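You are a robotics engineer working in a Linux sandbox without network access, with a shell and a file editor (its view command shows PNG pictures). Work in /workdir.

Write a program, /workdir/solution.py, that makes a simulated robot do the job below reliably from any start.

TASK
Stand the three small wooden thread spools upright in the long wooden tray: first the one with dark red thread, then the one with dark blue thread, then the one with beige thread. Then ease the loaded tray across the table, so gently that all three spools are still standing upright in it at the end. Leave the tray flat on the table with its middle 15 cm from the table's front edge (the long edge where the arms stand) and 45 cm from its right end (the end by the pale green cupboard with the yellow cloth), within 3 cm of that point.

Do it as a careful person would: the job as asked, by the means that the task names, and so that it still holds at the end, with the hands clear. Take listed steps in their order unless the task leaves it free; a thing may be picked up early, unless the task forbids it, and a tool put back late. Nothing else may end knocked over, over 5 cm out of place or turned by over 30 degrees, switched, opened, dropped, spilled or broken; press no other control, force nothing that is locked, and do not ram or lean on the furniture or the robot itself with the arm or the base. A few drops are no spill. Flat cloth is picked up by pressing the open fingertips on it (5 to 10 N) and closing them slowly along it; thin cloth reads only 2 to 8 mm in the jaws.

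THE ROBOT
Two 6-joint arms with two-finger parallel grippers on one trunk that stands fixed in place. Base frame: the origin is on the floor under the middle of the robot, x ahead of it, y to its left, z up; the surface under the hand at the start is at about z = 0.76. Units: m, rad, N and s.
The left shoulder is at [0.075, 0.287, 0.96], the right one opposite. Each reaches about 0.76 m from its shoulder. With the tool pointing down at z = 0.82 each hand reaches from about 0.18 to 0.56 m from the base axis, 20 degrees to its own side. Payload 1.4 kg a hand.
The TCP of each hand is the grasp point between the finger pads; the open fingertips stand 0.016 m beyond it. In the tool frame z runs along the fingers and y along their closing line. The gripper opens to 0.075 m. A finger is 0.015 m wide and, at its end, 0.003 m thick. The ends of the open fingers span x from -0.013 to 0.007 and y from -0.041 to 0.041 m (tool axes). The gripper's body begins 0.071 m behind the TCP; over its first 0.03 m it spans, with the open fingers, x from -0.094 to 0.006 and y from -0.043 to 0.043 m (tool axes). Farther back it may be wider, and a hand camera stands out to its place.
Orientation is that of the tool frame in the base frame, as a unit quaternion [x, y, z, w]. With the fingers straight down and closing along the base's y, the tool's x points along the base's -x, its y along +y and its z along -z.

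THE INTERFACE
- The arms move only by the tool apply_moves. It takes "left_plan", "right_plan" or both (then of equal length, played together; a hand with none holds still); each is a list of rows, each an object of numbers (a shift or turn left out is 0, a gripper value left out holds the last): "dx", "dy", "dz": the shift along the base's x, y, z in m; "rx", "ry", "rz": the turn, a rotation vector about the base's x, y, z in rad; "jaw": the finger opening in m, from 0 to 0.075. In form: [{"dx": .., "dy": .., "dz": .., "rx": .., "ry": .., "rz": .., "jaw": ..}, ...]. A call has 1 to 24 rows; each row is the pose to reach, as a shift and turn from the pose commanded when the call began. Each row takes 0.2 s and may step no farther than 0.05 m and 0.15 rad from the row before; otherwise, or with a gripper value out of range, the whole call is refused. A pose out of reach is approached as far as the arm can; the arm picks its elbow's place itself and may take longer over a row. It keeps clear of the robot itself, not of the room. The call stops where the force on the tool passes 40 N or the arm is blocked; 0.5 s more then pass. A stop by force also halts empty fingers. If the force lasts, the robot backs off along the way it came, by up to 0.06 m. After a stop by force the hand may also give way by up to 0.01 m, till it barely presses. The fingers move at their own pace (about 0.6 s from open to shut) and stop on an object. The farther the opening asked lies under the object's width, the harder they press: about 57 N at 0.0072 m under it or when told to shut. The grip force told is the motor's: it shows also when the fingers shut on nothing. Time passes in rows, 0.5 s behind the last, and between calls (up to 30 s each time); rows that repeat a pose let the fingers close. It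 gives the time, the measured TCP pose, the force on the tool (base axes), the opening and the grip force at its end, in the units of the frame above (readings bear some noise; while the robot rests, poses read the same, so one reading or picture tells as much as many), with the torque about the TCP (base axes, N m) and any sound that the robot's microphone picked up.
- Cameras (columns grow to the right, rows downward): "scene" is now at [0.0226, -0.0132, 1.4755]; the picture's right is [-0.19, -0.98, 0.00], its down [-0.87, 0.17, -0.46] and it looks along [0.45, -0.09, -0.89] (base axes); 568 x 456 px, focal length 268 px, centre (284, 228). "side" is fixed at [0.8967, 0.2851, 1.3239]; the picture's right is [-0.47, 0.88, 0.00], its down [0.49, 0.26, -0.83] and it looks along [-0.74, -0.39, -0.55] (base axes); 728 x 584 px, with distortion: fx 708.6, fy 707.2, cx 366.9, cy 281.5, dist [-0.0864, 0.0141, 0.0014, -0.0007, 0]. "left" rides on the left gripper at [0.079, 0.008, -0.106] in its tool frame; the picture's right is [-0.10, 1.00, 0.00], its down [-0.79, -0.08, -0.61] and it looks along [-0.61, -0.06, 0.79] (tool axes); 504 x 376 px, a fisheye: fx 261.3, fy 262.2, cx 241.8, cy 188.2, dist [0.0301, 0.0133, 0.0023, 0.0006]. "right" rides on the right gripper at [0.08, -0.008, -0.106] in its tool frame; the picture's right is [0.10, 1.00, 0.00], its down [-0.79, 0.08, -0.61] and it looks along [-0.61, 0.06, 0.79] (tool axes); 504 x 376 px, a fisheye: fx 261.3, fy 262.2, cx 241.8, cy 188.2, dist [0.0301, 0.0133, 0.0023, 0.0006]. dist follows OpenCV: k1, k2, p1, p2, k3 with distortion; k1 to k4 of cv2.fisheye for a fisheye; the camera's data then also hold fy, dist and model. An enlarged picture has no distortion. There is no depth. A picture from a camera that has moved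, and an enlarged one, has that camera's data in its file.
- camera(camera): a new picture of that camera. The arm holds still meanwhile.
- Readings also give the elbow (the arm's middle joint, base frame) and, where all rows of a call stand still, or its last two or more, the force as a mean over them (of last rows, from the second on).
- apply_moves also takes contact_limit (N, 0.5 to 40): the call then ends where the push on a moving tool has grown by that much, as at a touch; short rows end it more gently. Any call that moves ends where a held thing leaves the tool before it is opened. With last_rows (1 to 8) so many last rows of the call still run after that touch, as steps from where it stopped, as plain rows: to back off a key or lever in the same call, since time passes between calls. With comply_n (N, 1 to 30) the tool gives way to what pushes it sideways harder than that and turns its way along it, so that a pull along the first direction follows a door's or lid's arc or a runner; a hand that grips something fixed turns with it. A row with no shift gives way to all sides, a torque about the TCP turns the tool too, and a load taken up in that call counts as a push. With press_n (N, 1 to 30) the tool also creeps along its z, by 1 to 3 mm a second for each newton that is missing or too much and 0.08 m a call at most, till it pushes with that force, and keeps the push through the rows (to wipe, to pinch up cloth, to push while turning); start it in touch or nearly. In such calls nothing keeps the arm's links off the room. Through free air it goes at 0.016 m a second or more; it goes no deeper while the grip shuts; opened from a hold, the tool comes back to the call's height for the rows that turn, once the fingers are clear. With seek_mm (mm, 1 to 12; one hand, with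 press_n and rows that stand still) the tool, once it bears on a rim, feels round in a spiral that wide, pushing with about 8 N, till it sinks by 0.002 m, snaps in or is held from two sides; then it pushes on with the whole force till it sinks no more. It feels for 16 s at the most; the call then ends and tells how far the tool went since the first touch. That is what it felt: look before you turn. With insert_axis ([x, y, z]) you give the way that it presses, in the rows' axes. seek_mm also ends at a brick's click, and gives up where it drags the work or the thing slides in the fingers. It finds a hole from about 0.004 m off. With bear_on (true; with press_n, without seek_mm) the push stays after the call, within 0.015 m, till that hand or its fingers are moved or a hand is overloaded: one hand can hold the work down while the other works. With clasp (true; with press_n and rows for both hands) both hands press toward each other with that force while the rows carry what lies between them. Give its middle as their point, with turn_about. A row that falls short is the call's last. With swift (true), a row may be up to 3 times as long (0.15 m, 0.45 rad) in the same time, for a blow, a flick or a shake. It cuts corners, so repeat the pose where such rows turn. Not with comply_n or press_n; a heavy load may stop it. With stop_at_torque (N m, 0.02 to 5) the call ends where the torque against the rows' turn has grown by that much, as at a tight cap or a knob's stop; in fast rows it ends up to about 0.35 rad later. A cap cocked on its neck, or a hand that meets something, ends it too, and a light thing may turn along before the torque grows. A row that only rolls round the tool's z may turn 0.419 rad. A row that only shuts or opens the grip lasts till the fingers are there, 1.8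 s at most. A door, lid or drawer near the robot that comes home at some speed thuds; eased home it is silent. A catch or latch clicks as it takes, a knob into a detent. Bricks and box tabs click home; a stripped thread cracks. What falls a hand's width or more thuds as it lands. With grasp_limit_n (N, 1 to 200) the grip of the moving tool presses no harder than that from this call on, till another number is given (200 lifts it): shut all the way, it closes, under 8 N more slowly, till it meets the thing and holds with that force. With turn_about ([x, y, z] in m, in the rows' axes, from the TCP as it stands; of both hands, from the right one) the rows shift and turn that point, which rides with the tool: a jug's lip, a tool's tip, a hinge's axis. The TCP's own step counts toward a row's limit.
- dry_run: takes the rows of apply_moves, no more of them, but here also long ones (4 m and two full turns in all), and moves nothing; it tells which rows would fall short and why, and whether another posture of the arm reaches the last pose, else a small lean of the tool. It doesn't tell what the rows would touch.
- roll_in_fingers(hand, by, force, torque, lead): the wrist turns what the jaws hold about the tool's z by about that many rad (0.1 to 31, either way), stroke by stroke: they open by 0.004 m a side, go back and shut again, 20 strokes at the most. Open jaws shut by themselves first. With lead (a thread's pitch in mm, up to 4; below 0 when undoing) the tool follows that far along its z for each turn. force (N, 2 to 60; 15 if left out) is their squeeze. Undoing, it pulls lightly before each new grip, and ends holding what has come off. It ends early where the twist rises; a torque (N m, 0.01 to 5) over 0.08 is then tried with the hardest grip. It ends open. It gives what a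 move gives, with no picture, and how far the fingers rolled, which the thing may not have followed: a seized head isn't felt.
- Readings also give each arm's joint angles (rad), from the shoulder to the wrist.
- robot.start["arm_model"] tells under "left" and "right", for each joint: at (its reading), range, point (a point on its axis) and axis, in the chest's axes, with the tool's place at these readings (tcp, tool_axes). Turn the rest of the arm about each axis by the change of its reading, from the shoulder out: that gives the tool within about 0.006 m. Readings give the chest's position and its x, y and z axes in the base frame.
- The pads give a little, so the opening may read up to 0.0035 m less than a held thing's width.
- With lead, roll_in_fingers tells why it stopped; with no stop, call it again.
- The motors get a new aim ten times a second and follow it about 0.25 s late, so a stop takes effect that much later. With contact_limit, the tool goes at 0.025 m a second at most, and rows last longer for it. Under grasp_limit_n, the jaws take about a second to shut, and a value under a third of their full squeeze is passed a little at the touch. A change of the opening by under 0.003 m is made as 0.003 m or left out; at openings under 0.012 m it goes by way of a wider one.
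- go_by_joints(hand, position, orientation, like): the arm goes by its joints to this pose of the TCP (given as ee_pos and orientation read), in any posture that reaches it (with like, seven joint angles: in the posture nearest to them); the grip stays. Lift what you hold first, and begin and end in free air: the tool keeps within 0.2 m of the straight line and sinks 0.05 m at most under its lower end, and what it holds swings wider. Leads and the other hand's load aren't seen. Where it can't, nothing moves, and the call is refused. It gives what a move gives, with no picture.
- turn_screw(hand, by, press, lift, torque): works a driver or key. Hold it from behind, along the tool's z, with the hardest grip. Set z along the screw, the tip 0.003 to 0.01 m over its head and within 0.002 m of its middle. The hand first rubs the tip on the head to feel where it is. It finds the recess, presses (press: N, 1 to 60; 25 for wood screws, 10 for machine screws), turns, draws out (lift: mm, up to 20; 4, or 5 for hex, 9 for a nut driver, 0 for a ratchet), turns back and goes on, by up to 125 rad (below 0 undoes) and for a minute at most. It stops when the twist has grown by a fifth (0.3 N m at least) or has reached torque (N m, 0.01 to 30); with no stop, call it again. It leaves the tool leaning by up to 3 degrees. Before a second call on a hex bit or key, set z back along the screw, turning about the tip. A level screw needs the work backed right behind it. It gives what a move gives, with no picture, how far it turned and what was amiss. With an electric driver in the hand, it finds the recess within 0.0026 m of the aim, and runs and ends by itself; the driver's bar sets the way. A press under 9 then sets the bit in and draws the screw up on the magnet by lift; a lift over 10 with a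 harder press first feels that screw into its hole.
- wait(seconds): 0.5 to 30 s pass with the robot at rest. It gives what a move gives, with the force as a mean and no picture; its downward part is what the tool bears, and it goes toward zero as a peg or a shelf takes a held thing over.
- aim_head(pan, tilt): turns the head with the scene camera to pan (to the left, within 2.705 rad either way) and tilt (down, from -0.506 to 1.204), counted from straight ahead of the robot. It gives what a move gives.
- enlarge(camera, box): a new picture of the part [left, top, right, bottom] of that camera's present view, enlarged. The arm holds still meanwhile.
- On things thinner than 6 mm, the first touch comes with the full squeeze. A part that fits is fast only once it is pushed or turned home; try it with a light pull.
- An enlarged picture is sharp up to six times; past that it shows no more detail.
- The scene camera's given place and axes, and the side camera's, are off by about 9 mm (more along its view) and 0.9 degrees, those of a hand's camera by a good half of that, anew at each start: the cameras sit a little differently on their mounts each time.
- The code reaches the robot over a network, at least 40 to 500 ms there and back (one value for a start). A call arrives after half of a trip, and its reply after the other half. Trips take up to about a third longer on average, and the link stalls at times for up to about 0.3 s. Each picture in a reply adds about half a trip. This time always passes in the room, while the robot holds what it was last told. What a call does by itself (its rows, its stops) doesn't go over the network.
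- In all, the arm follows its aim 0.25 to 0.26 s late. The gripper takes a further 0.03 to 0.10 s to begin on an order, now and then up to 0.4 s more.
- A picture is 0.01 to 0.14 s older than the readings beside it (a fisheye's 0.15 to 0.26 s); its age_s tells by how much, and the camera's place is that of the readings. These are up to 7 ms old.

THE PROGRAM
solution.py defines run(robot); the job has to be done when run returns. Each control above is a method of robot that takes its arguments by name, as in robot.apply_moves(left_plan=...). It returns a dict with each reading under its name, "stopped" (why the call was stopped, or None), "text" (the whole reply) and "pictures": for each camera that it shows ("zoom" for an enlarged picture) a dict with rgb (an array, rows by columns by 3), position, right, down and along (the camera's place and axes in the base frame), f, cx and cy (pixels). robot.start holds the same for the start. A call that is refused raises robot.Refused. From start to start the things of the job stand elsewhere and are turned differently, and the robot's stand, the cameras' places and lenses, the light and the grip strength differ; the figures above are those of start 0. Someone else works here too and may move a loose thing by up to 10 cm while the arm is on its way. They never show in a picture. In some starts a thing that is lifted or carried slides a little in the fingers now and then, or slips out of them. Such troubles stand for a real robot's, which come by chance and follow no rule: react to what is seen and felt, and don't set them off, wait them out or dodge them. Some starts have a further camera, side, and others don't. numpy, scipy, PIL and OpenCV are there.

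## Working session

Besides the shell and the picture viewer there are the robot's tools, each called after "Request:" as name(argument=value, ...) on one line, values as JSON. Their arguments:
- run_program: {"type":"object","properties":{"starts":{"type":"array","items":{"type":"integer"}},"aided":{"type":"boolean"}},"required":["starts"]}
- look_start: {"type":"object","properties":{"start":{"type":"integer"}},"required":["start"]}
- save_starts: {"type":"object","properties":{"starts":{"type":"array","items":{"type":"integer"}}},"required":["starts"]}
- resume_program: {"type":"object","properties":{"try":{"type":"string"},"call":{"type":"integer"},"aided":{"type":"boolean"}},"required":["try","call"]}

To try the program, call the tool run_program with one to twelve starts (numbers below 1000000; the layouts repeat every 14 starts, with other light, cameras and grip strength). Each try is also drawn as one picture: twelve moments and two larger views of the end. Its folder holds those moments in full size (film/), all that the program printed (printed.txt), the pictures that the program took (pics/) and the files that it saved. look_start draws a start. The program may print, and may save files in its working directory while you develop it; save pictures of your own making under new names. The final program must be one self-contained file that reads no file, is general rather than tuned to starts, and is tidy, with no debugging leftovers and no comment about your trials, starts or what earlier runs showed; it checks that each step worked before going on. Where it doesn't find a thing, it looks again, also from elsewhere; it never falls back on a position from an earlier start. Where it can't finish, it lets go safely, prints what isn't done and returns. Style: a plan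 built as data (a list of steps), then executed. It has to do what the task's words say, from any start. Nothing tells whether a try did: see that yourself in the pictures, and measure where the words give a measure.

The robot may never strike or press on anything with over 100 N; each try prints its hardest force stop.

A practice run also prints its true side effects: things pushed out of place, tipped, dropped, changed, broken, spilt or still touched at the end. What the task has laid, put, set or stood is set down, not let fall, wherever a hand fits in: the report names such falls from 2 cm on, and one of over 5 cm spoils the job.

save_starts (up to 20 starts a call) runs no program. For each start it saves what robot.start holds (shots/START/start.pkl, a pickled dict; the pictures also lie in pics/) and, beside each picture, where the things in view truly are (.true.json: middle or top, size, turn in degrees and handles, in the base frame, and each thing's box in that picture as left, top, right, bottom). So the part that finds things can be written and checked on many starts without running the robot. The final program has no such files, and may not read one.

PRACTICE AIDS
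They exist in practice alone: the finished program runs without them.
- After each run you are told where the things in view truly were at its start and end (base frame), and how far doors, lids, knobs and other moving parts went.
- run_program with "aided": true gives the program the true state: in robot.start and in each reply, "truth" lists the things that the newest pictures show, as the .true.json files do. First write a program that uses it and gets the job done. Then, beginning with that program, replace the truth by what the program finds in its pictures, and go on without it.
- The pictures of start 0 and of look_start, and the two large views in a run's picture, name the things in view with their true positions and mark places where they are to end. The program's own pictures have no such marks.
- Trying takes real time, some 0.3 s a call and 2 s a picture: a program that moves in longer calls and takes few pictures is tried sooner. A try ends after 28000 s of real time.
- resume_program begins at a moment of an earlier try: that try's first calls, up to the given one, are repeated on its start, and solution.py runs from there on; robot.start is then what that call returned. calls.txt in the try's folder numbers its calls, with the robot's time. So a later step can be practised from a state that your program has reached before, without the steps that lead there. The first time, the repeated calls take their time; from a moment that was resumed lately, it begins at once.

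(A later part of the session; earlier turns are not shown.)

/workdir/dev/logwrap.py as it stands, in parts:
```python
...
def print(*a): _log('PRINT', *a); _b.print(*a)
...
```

View /tmp/z.png

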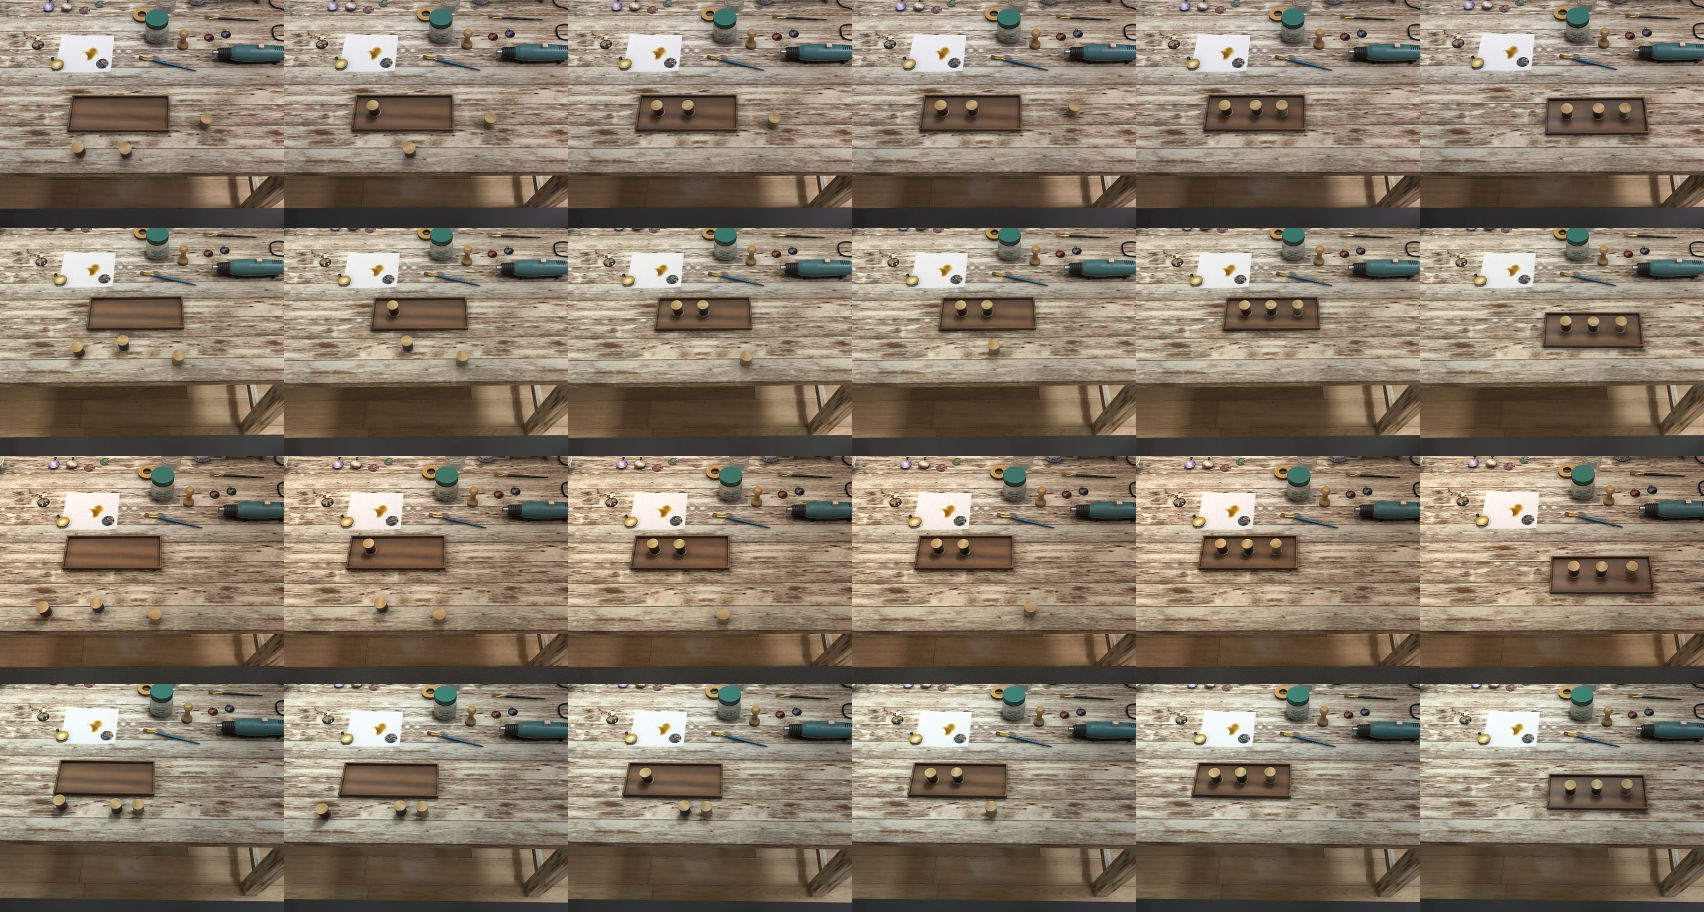

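View /workdir/runs/018_start107/film.png

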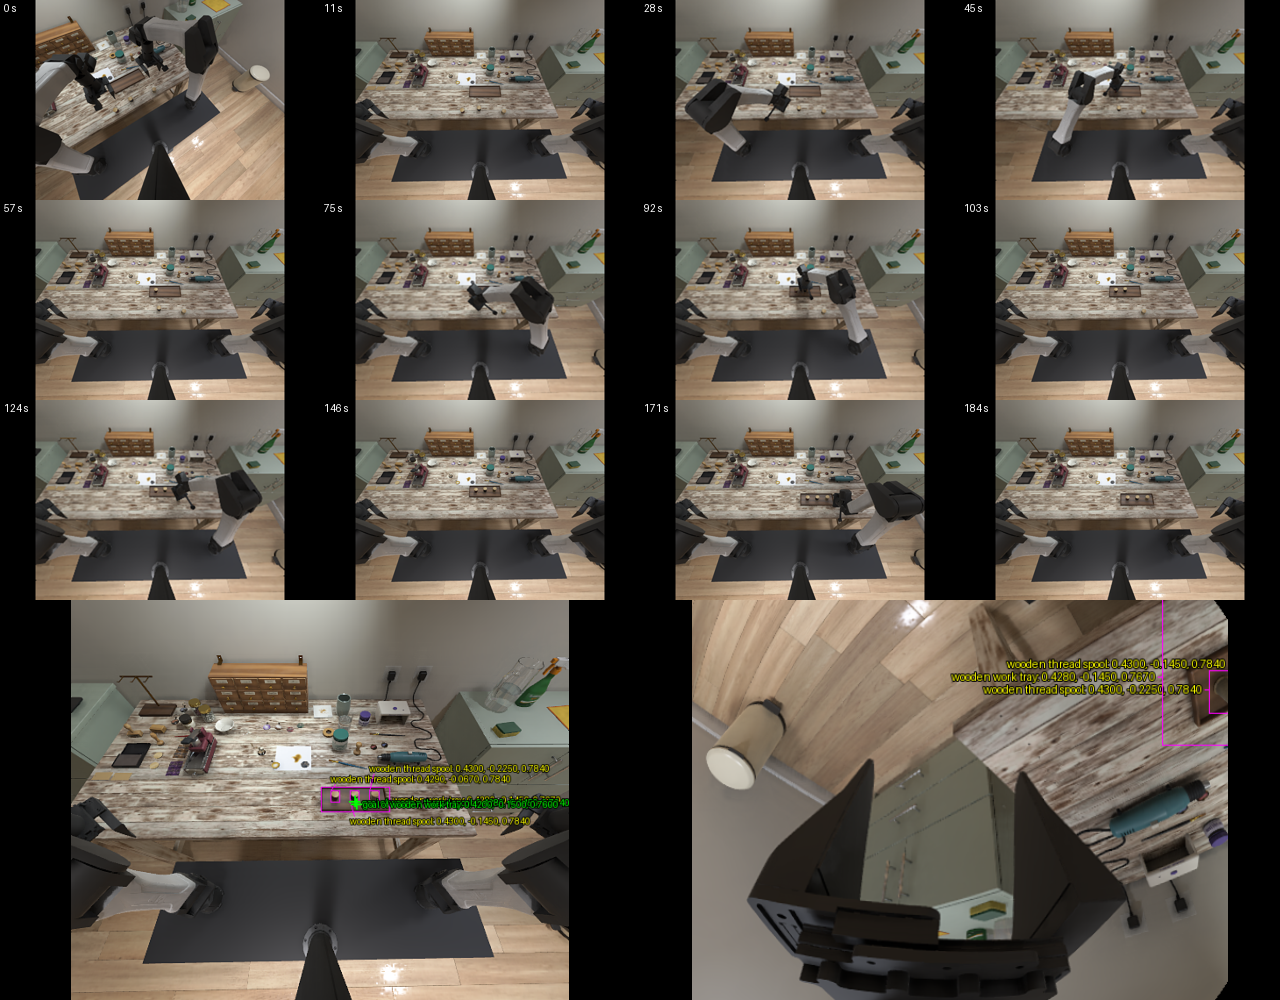

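Request:
run_program(starts=[112,113,2004,2005,2006,2007,2008,2009,2010,2011,2012,2013])

```text
start 112: the program ran to its end; ended at 218 s after 144 calls; force stops 0; side effects: none; picture: runs/019_start112/film.png
truly, at the start (base frame, m): wooden thread spool middle [0.302, 0.116, 0.78], turned 17.0 degrees; work tray top [0.504, 0.009, 0.764], turned -90.0 degrees; wooden thread spool middle [0.412, 0.065, 0.78], turned -11.0 degrees; wooden thread spool middle [0.286, -0.077, 0.78], turned -73.0 degrees; wooden work tray middle [0.504, 0.009, 0.767], turned -90.0 degrees; craft table front strip top [0.4, 0.25, 0.76], turned -90.0 degrees; navy backing disc middle [0.612, 0.109, 0.761], turned -90.0 degrees; ochre-inked charm middle [0.611, 0.247, 0.764], turned -52.0 degrees; flat glue brush middle [0.608, -0.085, 0.764], turned 73.0 degrees; ink-stained scrap paper middle [0.653, 0.165, 0.76], its own corners [[0.58, 0.248, 0.76], [0.579, 0.082, 0.763], [0.725, 0.082, 0.76], [0.726, 0.248, 0.763]], 100% lying open; heat tool switch middle [0.63, -0.355, 0.814], slid to 0.0 (shut 0.0, open 0.01); felt-faced presser middle [0.68, -0.135, 0.792], turned -90.0 degrees; craft heat tool middle [0.63, -0.331, 0.786], turned -90.0 degrees
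truly, at the end (base frame, m): wooden thread spool middle [0.43, -0.033, 0.784], turned 28.0 degrees; work tray top [0.423, -0.107, 0.764], turned -90.0 degrees; wooden thread spool middle [0.427, -0.121, 0.784], turned 22.0 degrees; wooden thread spool middle [0.427, -0.181, 0.784], turned -60.0 degrees; wooden work tray middle [0.423, -0.107, 0.767], turned -90.0 degrees; craft table front strip top [0.4, 0.25, 0.76], turned -90.0 degrees
truly, parts that move: heat tool switch slides from 0 (shut) to 10 (open) mm: 0 at the start, 0 to 0 on the way, 0 at the end
Done: the spools stand in the tray, and the tray is in its place.

start 113: the program ran to its end; ended at 237 s after 162 calls; force stops 0; side effects: none; picture: runs/019_start113/film.png
truly, at the start (base frame, m): wooden thread spool middle [0.409, 0.246, 0.78], turned 172.0 degrees; work tray top [0.547, 0.036, 0.764], turned -90.0 degrees; wooden thread spool middle [0.415, 0.131, 0.78], turned 51.0 degrees; wooden thread spool middle [0.388, -0.044, 0.78], turned 125.0 degrees; wooden work tray middle [0.547, 0.036, 0.767], turned -90.0 degrees; craft table front strip top [0.45, 0.25, 0.76], turned -90.0 degrees
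truly, at the end (base frame, m): wooden thread spool middle [0.485, -0.02, 0.784], turned 154.0 degrees; work tray top [0.472, -0.099, 0.764], turned -90.0 degrees; wooden thread spool middle [0.479, -0.103, 0.784], turned 47.0 degrees; wooden thread spool middle [0.475, -0.173, 0.784], turned 114.0 degrees; wooden work tray middle [0.472, -0.099, 0.767], turned -90.0 degrees; craft table front strip top [0.45, 0.25, 0.76], turned -90.0 degrees
truly, parts that move: punch drawer slides from 0 (shut) to 135 (open) mm: 0 at the start, 0 to 0 on the way, 0 at the end; heat tool switch slides from 0 (shut) to 10 (open) mm: 0 at the start, 0 to 0 on the way, 0 at the end
Stand(thread='beige', slot=-0.075): the spool is not where it was; looking again
Done: the spools stand in the tray, and the tray is in its place.

start 2004: the program ran to its end; ended at 190 s after 143 calls; force stops 0; side effects: none; picture: runs/019_start2004/film.png
truly, at the start (base frame, m): wooden thread spool middle [0.323, 0.188, 0.78], turned 76.0 degrees; work tray top [0.436, 0.096, 0.764], turned -90.0 degrees; wooden thread spool middle [0.319, 0.072, 0.78], turned -39.0 degrees; wooden thread spool middle [0.401, -0.132, 0.78], turned -91.0 degrees; wooden work tray middle [0.436, 0.096, 0.767], turned -90.0 degrees; craft table front strip top [0.4, 0.3, 0.76], turned -90.0 degrees; navy backing disc middle [0.612, 0.159, 0.761], turned -90.0 degrees; ochre-inked charm middle [0.611, 0.297, 0.764], turned -52.0 degrees; ink-stained scrap paper middle [0.653, 0.215, 0.76], its own corners [[0.58, 0.298, 0.76], [0.58, 0.132, 0.763], [0.725, 0.132, 0.76], [0.726, 0.298, 0.763]], 100% lying open; flat glue brush middle [0.608, -0.035, 0.764], turned 73.0 degrees;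 lid middle [0.725, -0.005, 0.83], turned -90.0 degrees; decoupage glue jar middle [0.725, -0.005, 0.796], turned -90.0 degrees; felt-faced presser middle [0.68, -0.085, 0.792], turned -90.0 degrees
truly, at the end (base frame, m): wooden thread spool middle [0.422, 0.028, 0.784], turned 83.0 degrees; work tray top [0.423, -0.05, 0.764], turned -91.0 degrees; wooden thread spool middle [0.425, -0.053, 0.784], turned -24.0 degrees; wooden thread spool middle [0.423, -0.122, 0.784], turned -73.0 degrees; wooden work tray middle [0.423, -0.05, 0.767], turned -91.0 degrees; craft table front strip top [0.4, 0.3, 0.76], turned -90.0 degrees
truly, parts that move: heat tool switch slides from 0 (shut) to 10 (open) mm: 0 at the start, 0 to 0 on the way, 0 at the end
Done: the spools stand in the tray, and the tray is in its place.

start 2005: the program ran to its end; ended at 210 s after 155 calls; force stops 0; side effects: none; picture: runs/019_start2005/film.png
truly, at the start (base frame, m): wooden thread spool middle [0.387, 0.186, 0.78], turned -170.0 degrees; work tray top [0.549, 0.027, 0.764], turned -90.0 degrees; wooden thread spool middle [0.395, 0.071, 0.78], turned -143.0 degrees; wooden thread spool middle [0.336, -0.149, 0.78], turned 81.0 degrees; wooden work tray middle [0.549, 0.027, 0.767], turned -90.0 degrees; craft table front strip top [0.45, 0.25, 0.76], turned -90.0 degrees; navy backing disc middle [0.662, 0.109, 0.761], turned -90.0 degrees; flat glue brush middle [0.658, -0.085, 0.764], turned 73.0 degrees; ochre-inked charm middle [0.661, 0.247, 0.764], turned -52.0 degrees; ink-stained scrap paper middle [0.703, 0.165, 0.76], its own corners [[0.63, 0.248, 0.76], [0.629, 0.082, 0.763], [0.775, 0.082, 0.76], [0.776, 0.247, 0.763]],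 100% lying open
truly, at the end (base frame, m): wooden thread spool middle [0.473, -0.021, 0.784], turned -160.0 degrees; work tray top [0.47, -0.097, 0.764], turned -90.0 degrees; wooden thread spool middle [0.475, -0.101, 0.784], turned -136.0 degrees; wooden thread spool middle [0.471, -0.171, 0.784], turned 79.0 degrees; wooden work tray middle [0.47, -0.097, 0.767], turned -90.0 degrees; craft table front strip top [0.45, 0.25, 0.76], turned -90.0 degrees
truly, parts that move: heat tool switch slides from 0 (shut) to 10 (open) mm: 0 at the start, 0 to 0 on the way, 0 at the end
Stand(thread='dark red', slot=0.075): the spool is not where it was; looking again
Done: the spools stand in the tray, and the tray is in its place.

start 2006: the program ran to its end; ended at 242 s after 149 calls; force stops 0; side effects: none; picture: runs/019_start2006/film.png
truly, at the start (base frame, m): wooden thread spool middle [0.401, 0.203, 0.78], turned 73.0 degrees; work tray top [0.528, 0.058, 0.764], turned -90.0 degrees; wooden thread spool middle [0.419, 0.087, 0.78], turned -61.0 degrees; wooden thread spool middle [0.374, -0.055, 0.78], turned 33.0 degrees; wooden work tray middle [0.528, 0.058, 0.767], turned -90.0 degrees; craft table front strip top [0.45, 0.3, 0.76], turned -90.0 degrees; flat glue brush middle [0.658, -0.035, 0.764], turned 73.0 degrees; navy backing disc middle [0.662, 0.159, 0.761], turned -90.0 degrees; heat tool switch middle [0.68, -0.305, 0.814], slid to 0.0 (shut 0.0, open 0.01); felt-faced presser middle [0.73, -0.085, 0.792], turned -90.0 degrees; craft heat tool middle [0.68, -0.281, 0.786], turned -90.0 degrees; ochre-inked charm middle [0.661, 0.297, 0.764], turned -52.0 degrees
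truly, at the end (base frame, m): wooden thread spool middle [0.479, 0.031, 0.784], turned 50.0 degrees; work tray top [0.47, -0.042, 0.764], turned -91.0 degrees; wooden thread spool middle [0.472, -0.042, 0.784], turned -82.0 degrees; wooden thread spool middle [0.471, -0.114, 0.784], turned 17.0 degrees; wooden work tray middle [0.47, -0.042, 0.767], turned -91.0 degrees; craft table front strip top [0.45, 0.3, 0.76], turned -90.0 degrees
truly, parts that move: heat tool switch slides from 0 (shut) to 10 (open) mm: 0 at the start, 0 to 0 on the way, 0 at the end
Stand(thread='dark red', slot=0.075): the spool is not where it was; looking again
Done: the spools stand in the tray, and the tray is in its place.

start 2007: the program ran to its end; ended at 188 s after 150 calls; force stops 0; side effects: none; picture: runs/019_start2007/film.png
truly, at the start (base frame, m): wooden thread spool middle [0.302, 0.109, 0.78], turned 1.0 degrees; work tray top [0.483, 0.059, 0.764], turned -90.0 degrees; wooden thread spool middle [0.352, -0.021, 0.78], turned 16.0 degrees; wooden thread spool middle [0.381, -0.152, 0.78], turned 156.0 degrees; wooden work tray middle [0.483, 0.059, 0.767], turned -90.0 degrees; craft table front strip top [0.4, 0.25, 0.76], turned -90.0 degrees; navy backing disc middle [0.612, 0.109, 0.761], turned -90.0 degrees; flat glue brush middle [0.608, -0.085, 0.764], turned 73.0 degrees; ochre-inked charm middle [0.611, 0.247, 0.764], turned -52.0 degrees; ink-stained scrap paper middle [0.653, 0.165, 0.76], its own corners [[0.58, 0.248, 0.76], [0.579, 0.082, 0.763], [0.725, 0.082, 0.76], [0.726, 0.248, 0.763]], 100% lying open; felt-faced presser middle [0.68, -0.135, 0.792], turned -90.0 degrees; heat tool switch middle [0.63,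 -0.355, 0.814], slid to 0.0 (shut 0.0, open 0.01); craft heat tool middle [0.63, -0.331, 0.786], turned -90.0 degrees; lid middle [0.725, -0.055, 0.83], turned -90.0 degrees
truly, at the end (base frame, m): wooden thread spool middle [0.436, -0.027, 0.784], turned 20.0 degrees; work tray top [0.426, -0.101, 0.764], turned -90.0 degrees; wooden thread spool middle [0.434, -0.104, 0.784], turned 36.0 degrees; wooden thread spool middle [0.426, -0.173, 0.784], turned -168.0 degrees; wooden work tray middle [0.426, -0.101, 0.767], turned -90.0 degrees; craft table front strip top [0.4, 0.25, 0.76], turned -90.0 degrees
truly, parts that move: heat tool switch slides from 0 (shut) to 10 (open) mm: 0 at the start, 0 to 0 on the way, 0 at the end
Done: the spools stand in the tray, and the tray is in its place.

start 2008: the program ran to its end; ended at 204 s after 140 calls; force stops 0; side effects: none; picture: runs/019_start2008/film.png
truly, at the start (base frame, m): wooden thread spool middle [0.318, 0.084, 0.78], turned -112.0 degrees; work tray top [0.426, -0.013, 0.764], turned -90.0 degrees; wooden thread spool middle [0.332, -0.023, 0.78], turned -31.0 degrees; wooden thread spool middle [0.309, -0.151, 0.78], turned 34.0 degrees; wooden work tray middle [0.426, -0.013, 0.767], turned -90.0 degrees; craft table front strip top [0.4, 0.25, 0.76], turned -90.0 degrees; navy backing disc middle [0.612, 0.109, 0.761], turned -90.0 degrees; heat tool switch middle [0.63, -0.355, 0.814], slid to 0.0 (shut 0.0, open 0.01); ochre-inked charm middle [0.611, 0.247, 0.764], turned -52.0 degrees; craft heat tool middle [0.63, -0.331, 0.786], turned -90.0 degrees; flat glue brush middle [0.608, -0.085, 0.764], turned 73.0 degrees; ink-stained scrap paper middle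 [0.653, 0.165, 0.76], its own corners [[0.58, 0.248, 0.76], [0.579, 0.082, 0.763], [0.725, 0.082, 0.76], [0.726, 0.248, 0.763]], 100% lying open; felt-faced presser middle [0.68, -0.135, 0.792], turned -90.0 degrees
truly, at the end (base frame, m): wooden thread spool middle [0.422, -0.032, 0.784], turned -102.0 degrees; work tray top [0.421, -0.112, 0.764], turned -90.0 degrees; wooden thread spool middle [0.424, -0.113, 0.784], turned -63.0 degrees; wooden thread spool middle [0.419, -0.19, 0.784], turned 20.0 degrees; wooden work tray middle [0.421, -0.112, 0.767], turned -90.0 degrees; craft table front strip top [0.4, 0.25, 0.76], turned -90.0 degrees
truly, parts that move: heat tool switch slides from 0 (shut) to 10 (open) mm: 0 at the start, 0 to 0 on the way, 0 at the end
Done: the spools stand in the tray, and the tray is in its place.

start 2009: the program ran to its end; ended at 231 s after 150 calls; force stops 0; side effects: none; picture: runs/019_start2009/film.png
truly, at the start (base frame, m): wooden thread spool middle [0.317, 0.289, 0.78], turned 35.0 degrees; work tray top [0.495, 0.135, 0.764], turned -90.0 degrees; wooden thread spool middle [0.328, 0.16, 0.78], turned 24.0 degrees; wooden thread spool middle [0.299, 0.016, 0.78], turned 128.0 degrees; wooden work tray middle [0.495, 0.135, 0.767], turned -90.0 degrees; craft table front strip top [0.4, 0.3, 0.76], turned -90.0 degrees; ochre-inked charm middle [0.611, 0.297, 0.764], turned -52.0 degrees; flat glue brush middle [0.608, -0.035, 0.764], turned 73.0 degrees; navy backing disc middle [0.612, 0.159, 0.761], turned -90.0 degrees; ink-stained scrap paper middle [0.653, 0.215, 0.76], its own corners [[0.58, 0.298, 0.76], [0.58, 0.132, 0.763], [0.725, 0.132, 0.76], [0.726, 0.298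, 0.763]], 100% lying open; felt-faced presser middle [0.68, -0.085, 0.792], turned -90.0 degrees; finished flower charm middle [0.693, 0.371, 0.764], turned -62.0 degrees
truly, at the end (base frame, m): wooden thread spool middle [0.419, 0.026, 0.784], turned 24.0 degrees; work tray top [0.418, -0.047, 0.764], turned -90.0 degrees; wooden thread spool middle [0.425, -0.049, 0.784], turned 25.0 degrees; wooden thread spool middle [0.422, -0.125, 0.784], turned 146.0 degrees; wooden work tray middle [0.418, -0.047, 0.767], turned -90.0 degrees; craft table front strip top [0.4, 0.3, 0.76], turned -90.0 degrees
truly, parts that move: heat tool switch slides from 0 (shut) to 10 (open) mm: 0 at the start, 0 to 0 on the way, 0 at the end
Done: the spools stand in the tray, and the tray is in its place.

start 2010: the program ran to its end; ended at 203 s after 139 calls; force stops 0; side effects: none; picture: runs/019_start2010/film.png
truly, at the start (base frame, m): wooden thread spool middle [0.297, 0.216, 0.78], turned -106.0 degrees; work tray top [0.474, 0.08, 0.764], turned -90.0 degrees; wooden thread spool middle [0.372, 0.107, 0.78], turned 70.0 degrees; wooden thread spool middle [0.337, 0.044, 0.78], turned -137.0 degrees; wooden work tray middle [0.474, 0.08, 0.767], turned -90.0 degrees; craft table front strip top [0.4, 0.25, 0.76], turned -90.0 degrees; flat glue brush middle [0.608, -0.085, 0.764], turned 73.0 degrees; ochre-inked charm middle [0.611, 0.247, 0.764], turned -52.0 degrees; navy backing disc middle [0.612, 0.11, 0.761], turned -90.0 degrees; felt-faced presser middle [0.68, -0.135, 0.792], turned -90.0 degrees; ink-stained scrap paper middle [0.653, 0.165, 0.76], its own corners [[0.58, 0.248, 0.76], [0.579, 0.082, 0.763], [0.725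, 0.082, 0.76], [0.726, 0.248, 0.763]], 100% lying open; lid middle [0.725, -0.055, 0.83], turned -90.0 degrees; heat tool switch middle [0.63, -0.355, 0.814], slid to 0.0 (shut 0.0, open 0.01); craft heat tool middle [0.63, -0.33, 0.786], turned -90.0 degrees; decoupage glue jar middle [0.725, -0.055, 0.796], turned -90.0 degrees; finished flower charm middle [0.693, 0.321, 0.764], turned -62.0 degrees
truly, at the end (base frame, m): wooden thread spool middle [0.429, -0.025, 0.784], turned -91.0 degrees; work tray top [0.423, -0.101, 0.764], turned -90.0 degrees; wooden thread spool middle [0.433, -0.1, 0.784], turned 94.0 degrees; wooden thread spool middle [0.429, -0.174, 0.784], turned -134.0 degrees; wooden work tray middle [0.423, -0.101, 0.767], turned -90.0 degrees; craft table front strip top [0.4, 0.25, 0.76], turned -90.0 degrees
truly, parts that move: heat tool switch slides from 0 (shut) to 10 (open) mm: 0 at the start, 0 to 0 on the way, 0 at the end
Done: the spools stand in the tray, and the tray is in its place.

start 2011: the program ran to its end; ended at 186 s after 143 calls; force stops 0; side effects: none; picture: runs/019_start2011/film.png
truly, at the start (base frame, m): wooden thread spool middle [0.322, 0.127, 0.78], turned 20.0 degrees; work tray top [0.508, -0.05, 0.764], turned -90.0 degrees; wooden thread spool middle [0.34, 0.002, 0.78], turned 10.0 degrees; wooden thread spool middle [0.312, -0.182, 0.78], turned 158.0 degrees; wooden work tray middle [0.508, -0.05, 0.767], turned -90.0 degrees; craft table front strip top [0.4, 0.2, 0.76], turned -90.0 degrees; navy backing disc middle [0.612, 0.059, 0.761], turned -90.0 degrees; flat glue brush middle [0.608, -0.135, 0.764], turned 73.0 degrees; ochre-inked charm middle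 [0.611, 0.197, 0.764], turned -52.0 degrees; heat tool switch middle [0.63, -0.405, 0.814], slid to 0.0 (shut 0.0, open 0.01); ink-stained scrap paper middle [0.653, 0.115, 0.76], its own corners [[0.58, 0.198, 0.76], [0.579, 0.032, 0.763], [0.725, 0.032, 0.76], [0.726, 0.198, 0.763]], 100% lying open; craft heat tool middle [0.63, -0.381, 0.786], turned -90.0 degrees; felt-faced presser middle [0.68, -0.185, 0.792], turned -90.0 degrees; lid middle [0.725, -0.105, 0.83], turned -90.0 degrees; rose pendant middle [0.719, -0.27, 0.761], turned -82.0 degrees; decoupage glue jar middle [0.725, -0.105, 0.796], turned -90.0 degrees
truly, at the end (base frame, m): wooden thread spool middle [0.433, -0.071, 0.784], turned 12.0 degrees; work tray top [0.419, -0.148, 0.764], turned -90.0 degrees; wooden thread spool middle [0.425, -0.153, 0.784], turned -33.0 degrees; wooden thread spool middle [0.421, -0.226, 0.784], turned 159.0 degrees; wooden work tray middle [0.419, -0.148, 0.767], turned -90.0 degrees; craft table front strip top [0.4, 0.2, 0.76], turned -90.0 degrees
truly, parts that move: heat tool switch slides from 0 (shut) to 10 (open) mm: 0 at the start, 0 to 0 on the way, 0 at the end
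Done: the spools stand in the tray, and the tray is in its place.

start 2012: the program ran to its end; ended at 224 s after 146 calls; force stops 0; side effects: none; picture: runs/019_start2012/film.png
truly, at the start (base frame, m): wooden thread spool middle [0.448, 0.196, 0.78], turned 69.0 degrees; work tray top [0.579, 0.106, 0.764], turned -90.0 degrees; wooden thread spool middle [0.475, 0.085, 0.78], turned -156.0 degrees; wooden thread spool middle [0.415, -0.116, 0.78], turned 94.0 degrees; wooden work tray middle [0.579, 0.106, 0.767], turned -90.0 degrees; craft table front strip top [0.5, 0.3, 0.76], turned -90.0 degrees
truly, at the end (base frame, m): wooden thread spool middle [0.525, 0.022, 0.784], turned 65.0 degrees; work tray top [0.522, -0.056, 0.764], turned -91.0 degrees; wooden thread spool middle [0.525, -0.055, 0.784], turned -128.0 degrees; wooden thread spool middle [0.524, -0.126, 0.784], turned 100.0 degrees; wooden work tray middle [0.522, -0.056, 0.767], turned -91.0 degrees; craft table front strip top [0.5, 0.3, 0.76], turned -90.0 degrees
truly, parts that move: heat tool switch slides from 0 (shut) to 10 (open) mm: 0 at the start, 0 to 0 on the way, 0 at the end
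Done: the spools stand in the tray, and the tray is in its place.

start 2013: the program ran to its end; ended at 199 s after 150 calls; force stops 0; side effects: none; picture: runs/019_start2013/film.png
truly, at the start (base frame, m): wooden thread spool middle [0.443, 0.229, 0.78], turned -118.0 degrees; work tray top [0.542, 0.081, 0.764], turned -90.0 degrees; wooden thread spool middle [0.401, 0.038, 0.78], turned 106.0 degrees; wooden thread spool middle [0.384, -0.032, 0.78], turned -95.0 degrees; wooden work tray middle [0.542, 0.081, 0.767], turned -90.0 degrees; craft table front strip top [0.5, 0.25, 0.76], turned -90.0 degrees; flat glue brush middle [0.708, -0.085, 0.764], turned 73.0 degrees
truly, at the end (base frame, m): wooden thread spool middle [0.523, -0.025, 0.784], turned -124.0 degrees; work tray top [0.521, -0.101, 0.764], turned -90.0 degrees; wooden thread spool middle [0.529, -0.097, 0.784], turned 155.0 degrees; wooden thread spool middle [0.531, -0.174, 0.784], turned -61.0 degrees; wooden work tray middle [0.521, -0.101, 0.767], turned -90.0 degrees; craft table front strip top [0.5, 0.25, 0.76], turned -90.0 degrees
truly, parts that move: heat tool switch slides from 0 (shut) to 10 (open) mm: 0 at the start, 0 to 0 on the way, 0 at the end
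Done: the spools stand in the tray, and the tray is in its place.
```

```bash
cd /workdir; python - <<'E'
import numpy as np,glob,cv2
R={112:((.423,-.107),(.4,.25)),113:((.472,-.099),(.45,.25)),2004:((.423,-.05),(.4,.3)),2005:((.47,-.097),(.45,.25)),2006:((.47,-.042),(.45,.3)),2007:((.426,-.101),(.4,.25)),2008:((.421,-.112),(.4,.25)),2009:((.418,-.047),(.4,.3)),2010:((.423,-.101),(.4,.25)),2011:((.419,-.148),(.4,.2)),2012:((.522,-.056),(.5,.3)),2013:((.521,-.101),(.5,.25))}
print({k:float(round(1000*np.linalg.norm(np.subtract(t,np.add(s,[.02,-.35]))),1)) for k,(t,s) in R.items()})
rows=[]
for s in (113,2005,2006,2008):
    f=sorted(glob.glob(f'/workdir/runs/019_start{s}/pics/*zoom*.png'))
    f=f[:5]+f[-1:]
    rows.append(np.hstack([cv2.resize(cv2.imread(x),(284,228),interpolation=cv2.INTER_AREA) for x in f]))
cv2.imwrite('/tmp/z.png',np.vstack(rows))
E
cmp solution.py dev/main.py && echo same; grep -n "#" solution.py | cut -c1-150
```

```text
{112: 7.6, 113: 2.2, 2004: 3.0, 2005: 3.0, 2006: 8.0, 2007: 6.1, 2008: 12.0, 2009: 3.6, 2010: 3.2, 2011: 2.2, 2012: 6.3, 2013: 1.4}
same
13:Stand = namedtuple("Stand", "thread slot")  # slot: metres left of the tray's middle
28:FALLEN_LEANS = np.radians([-30, -22, 0, 15, 30])  # a fallen spool that is taken leaning back can be stood up at once
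29:SAFE_TILT = np.radians(27)  # a spool that is let go with less tilt settles on its end
30:# Head pan and tilt, with the middle (y) and half width of the stretch of table that is enlarged.
34:# Expected errors of a first guess: position (m) and turn (rad).
39:BASE_FRONT, BASE_TOP, BASE_RADIUS = 0.185, 0.877, 0.09  # room that the camera's corner leaves to the robot's body
45:Scene = namedtuple("Scene", "table tray spools")  # spools: poses by thread
53:# ---------------------------------------------------------------- geometry
177:# ---------------------------------------------------------------- vision
357:        # Only a hand close by shades the end face unevenly.
463:# ---------------------------------------------------------------- arms
479:        self.offset = np.zeros(3)  # where this hand sees things, counted from where the head sees them
480:        self.tries = Counter()  # how often each way of doing a step was tried; the next go prefers another
631:# ---------------------------------------------------------------- choosing poses
735:# ---------------------------------------------------------------- the job
774:        self.feet = {}  # where each spool's lower end was last
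788:            # The tray's known size tells how far off the camera's given height is.
817:                # Its ends look alike, but a spool topples over its foot, so its top is the end that went farther.
```

View /tmp/z.png

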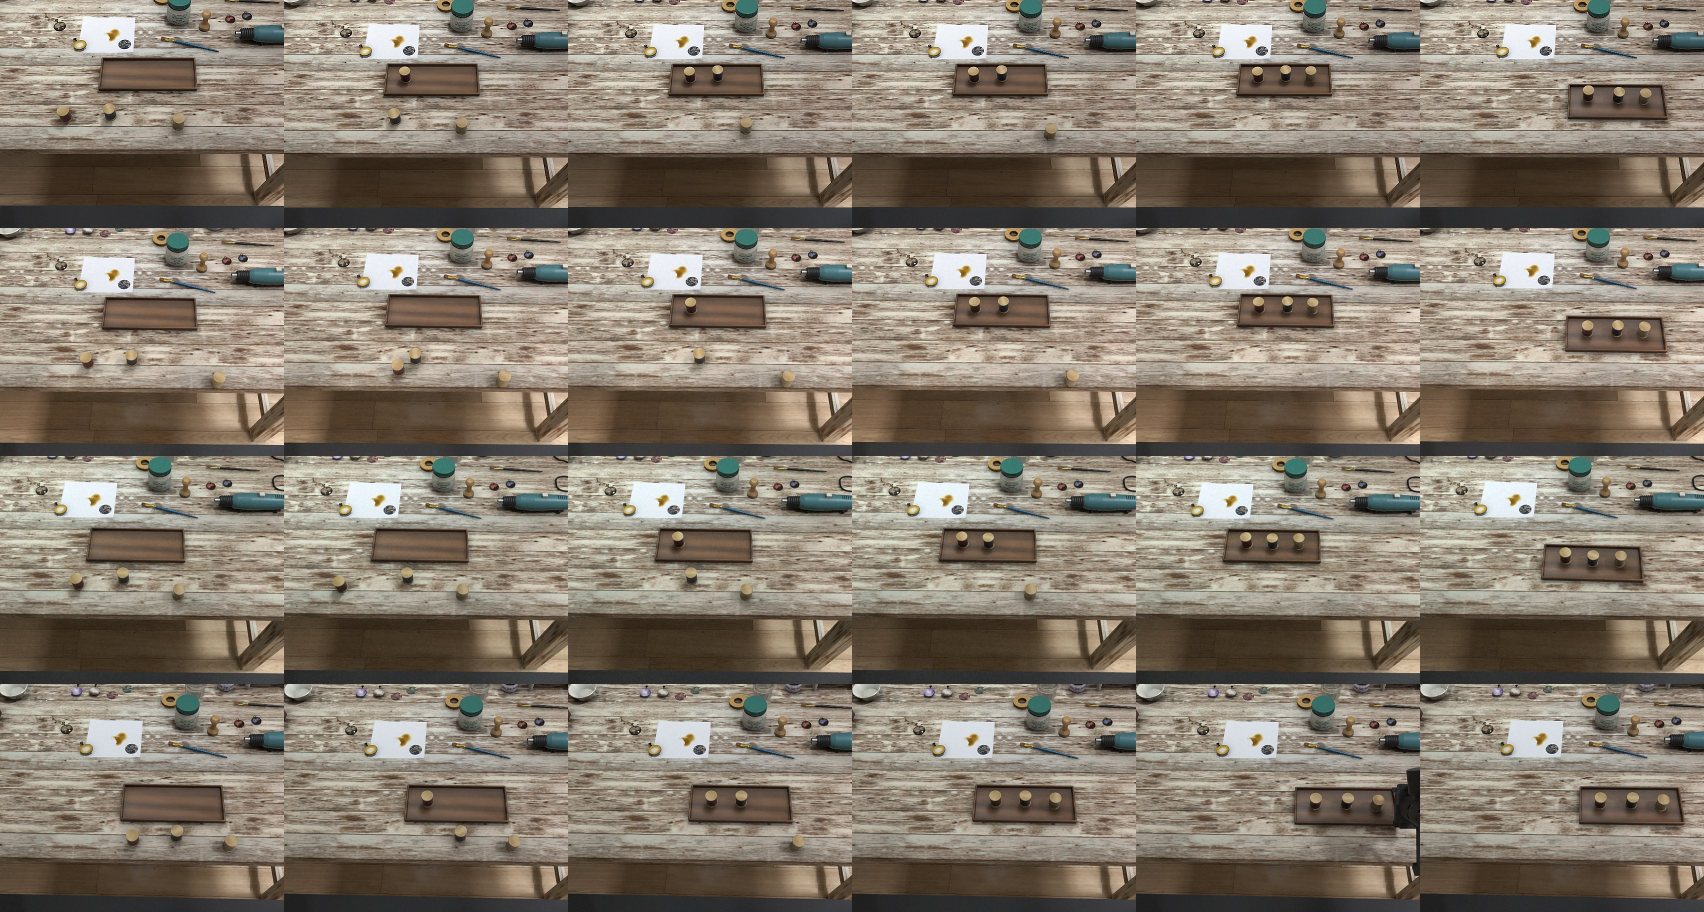

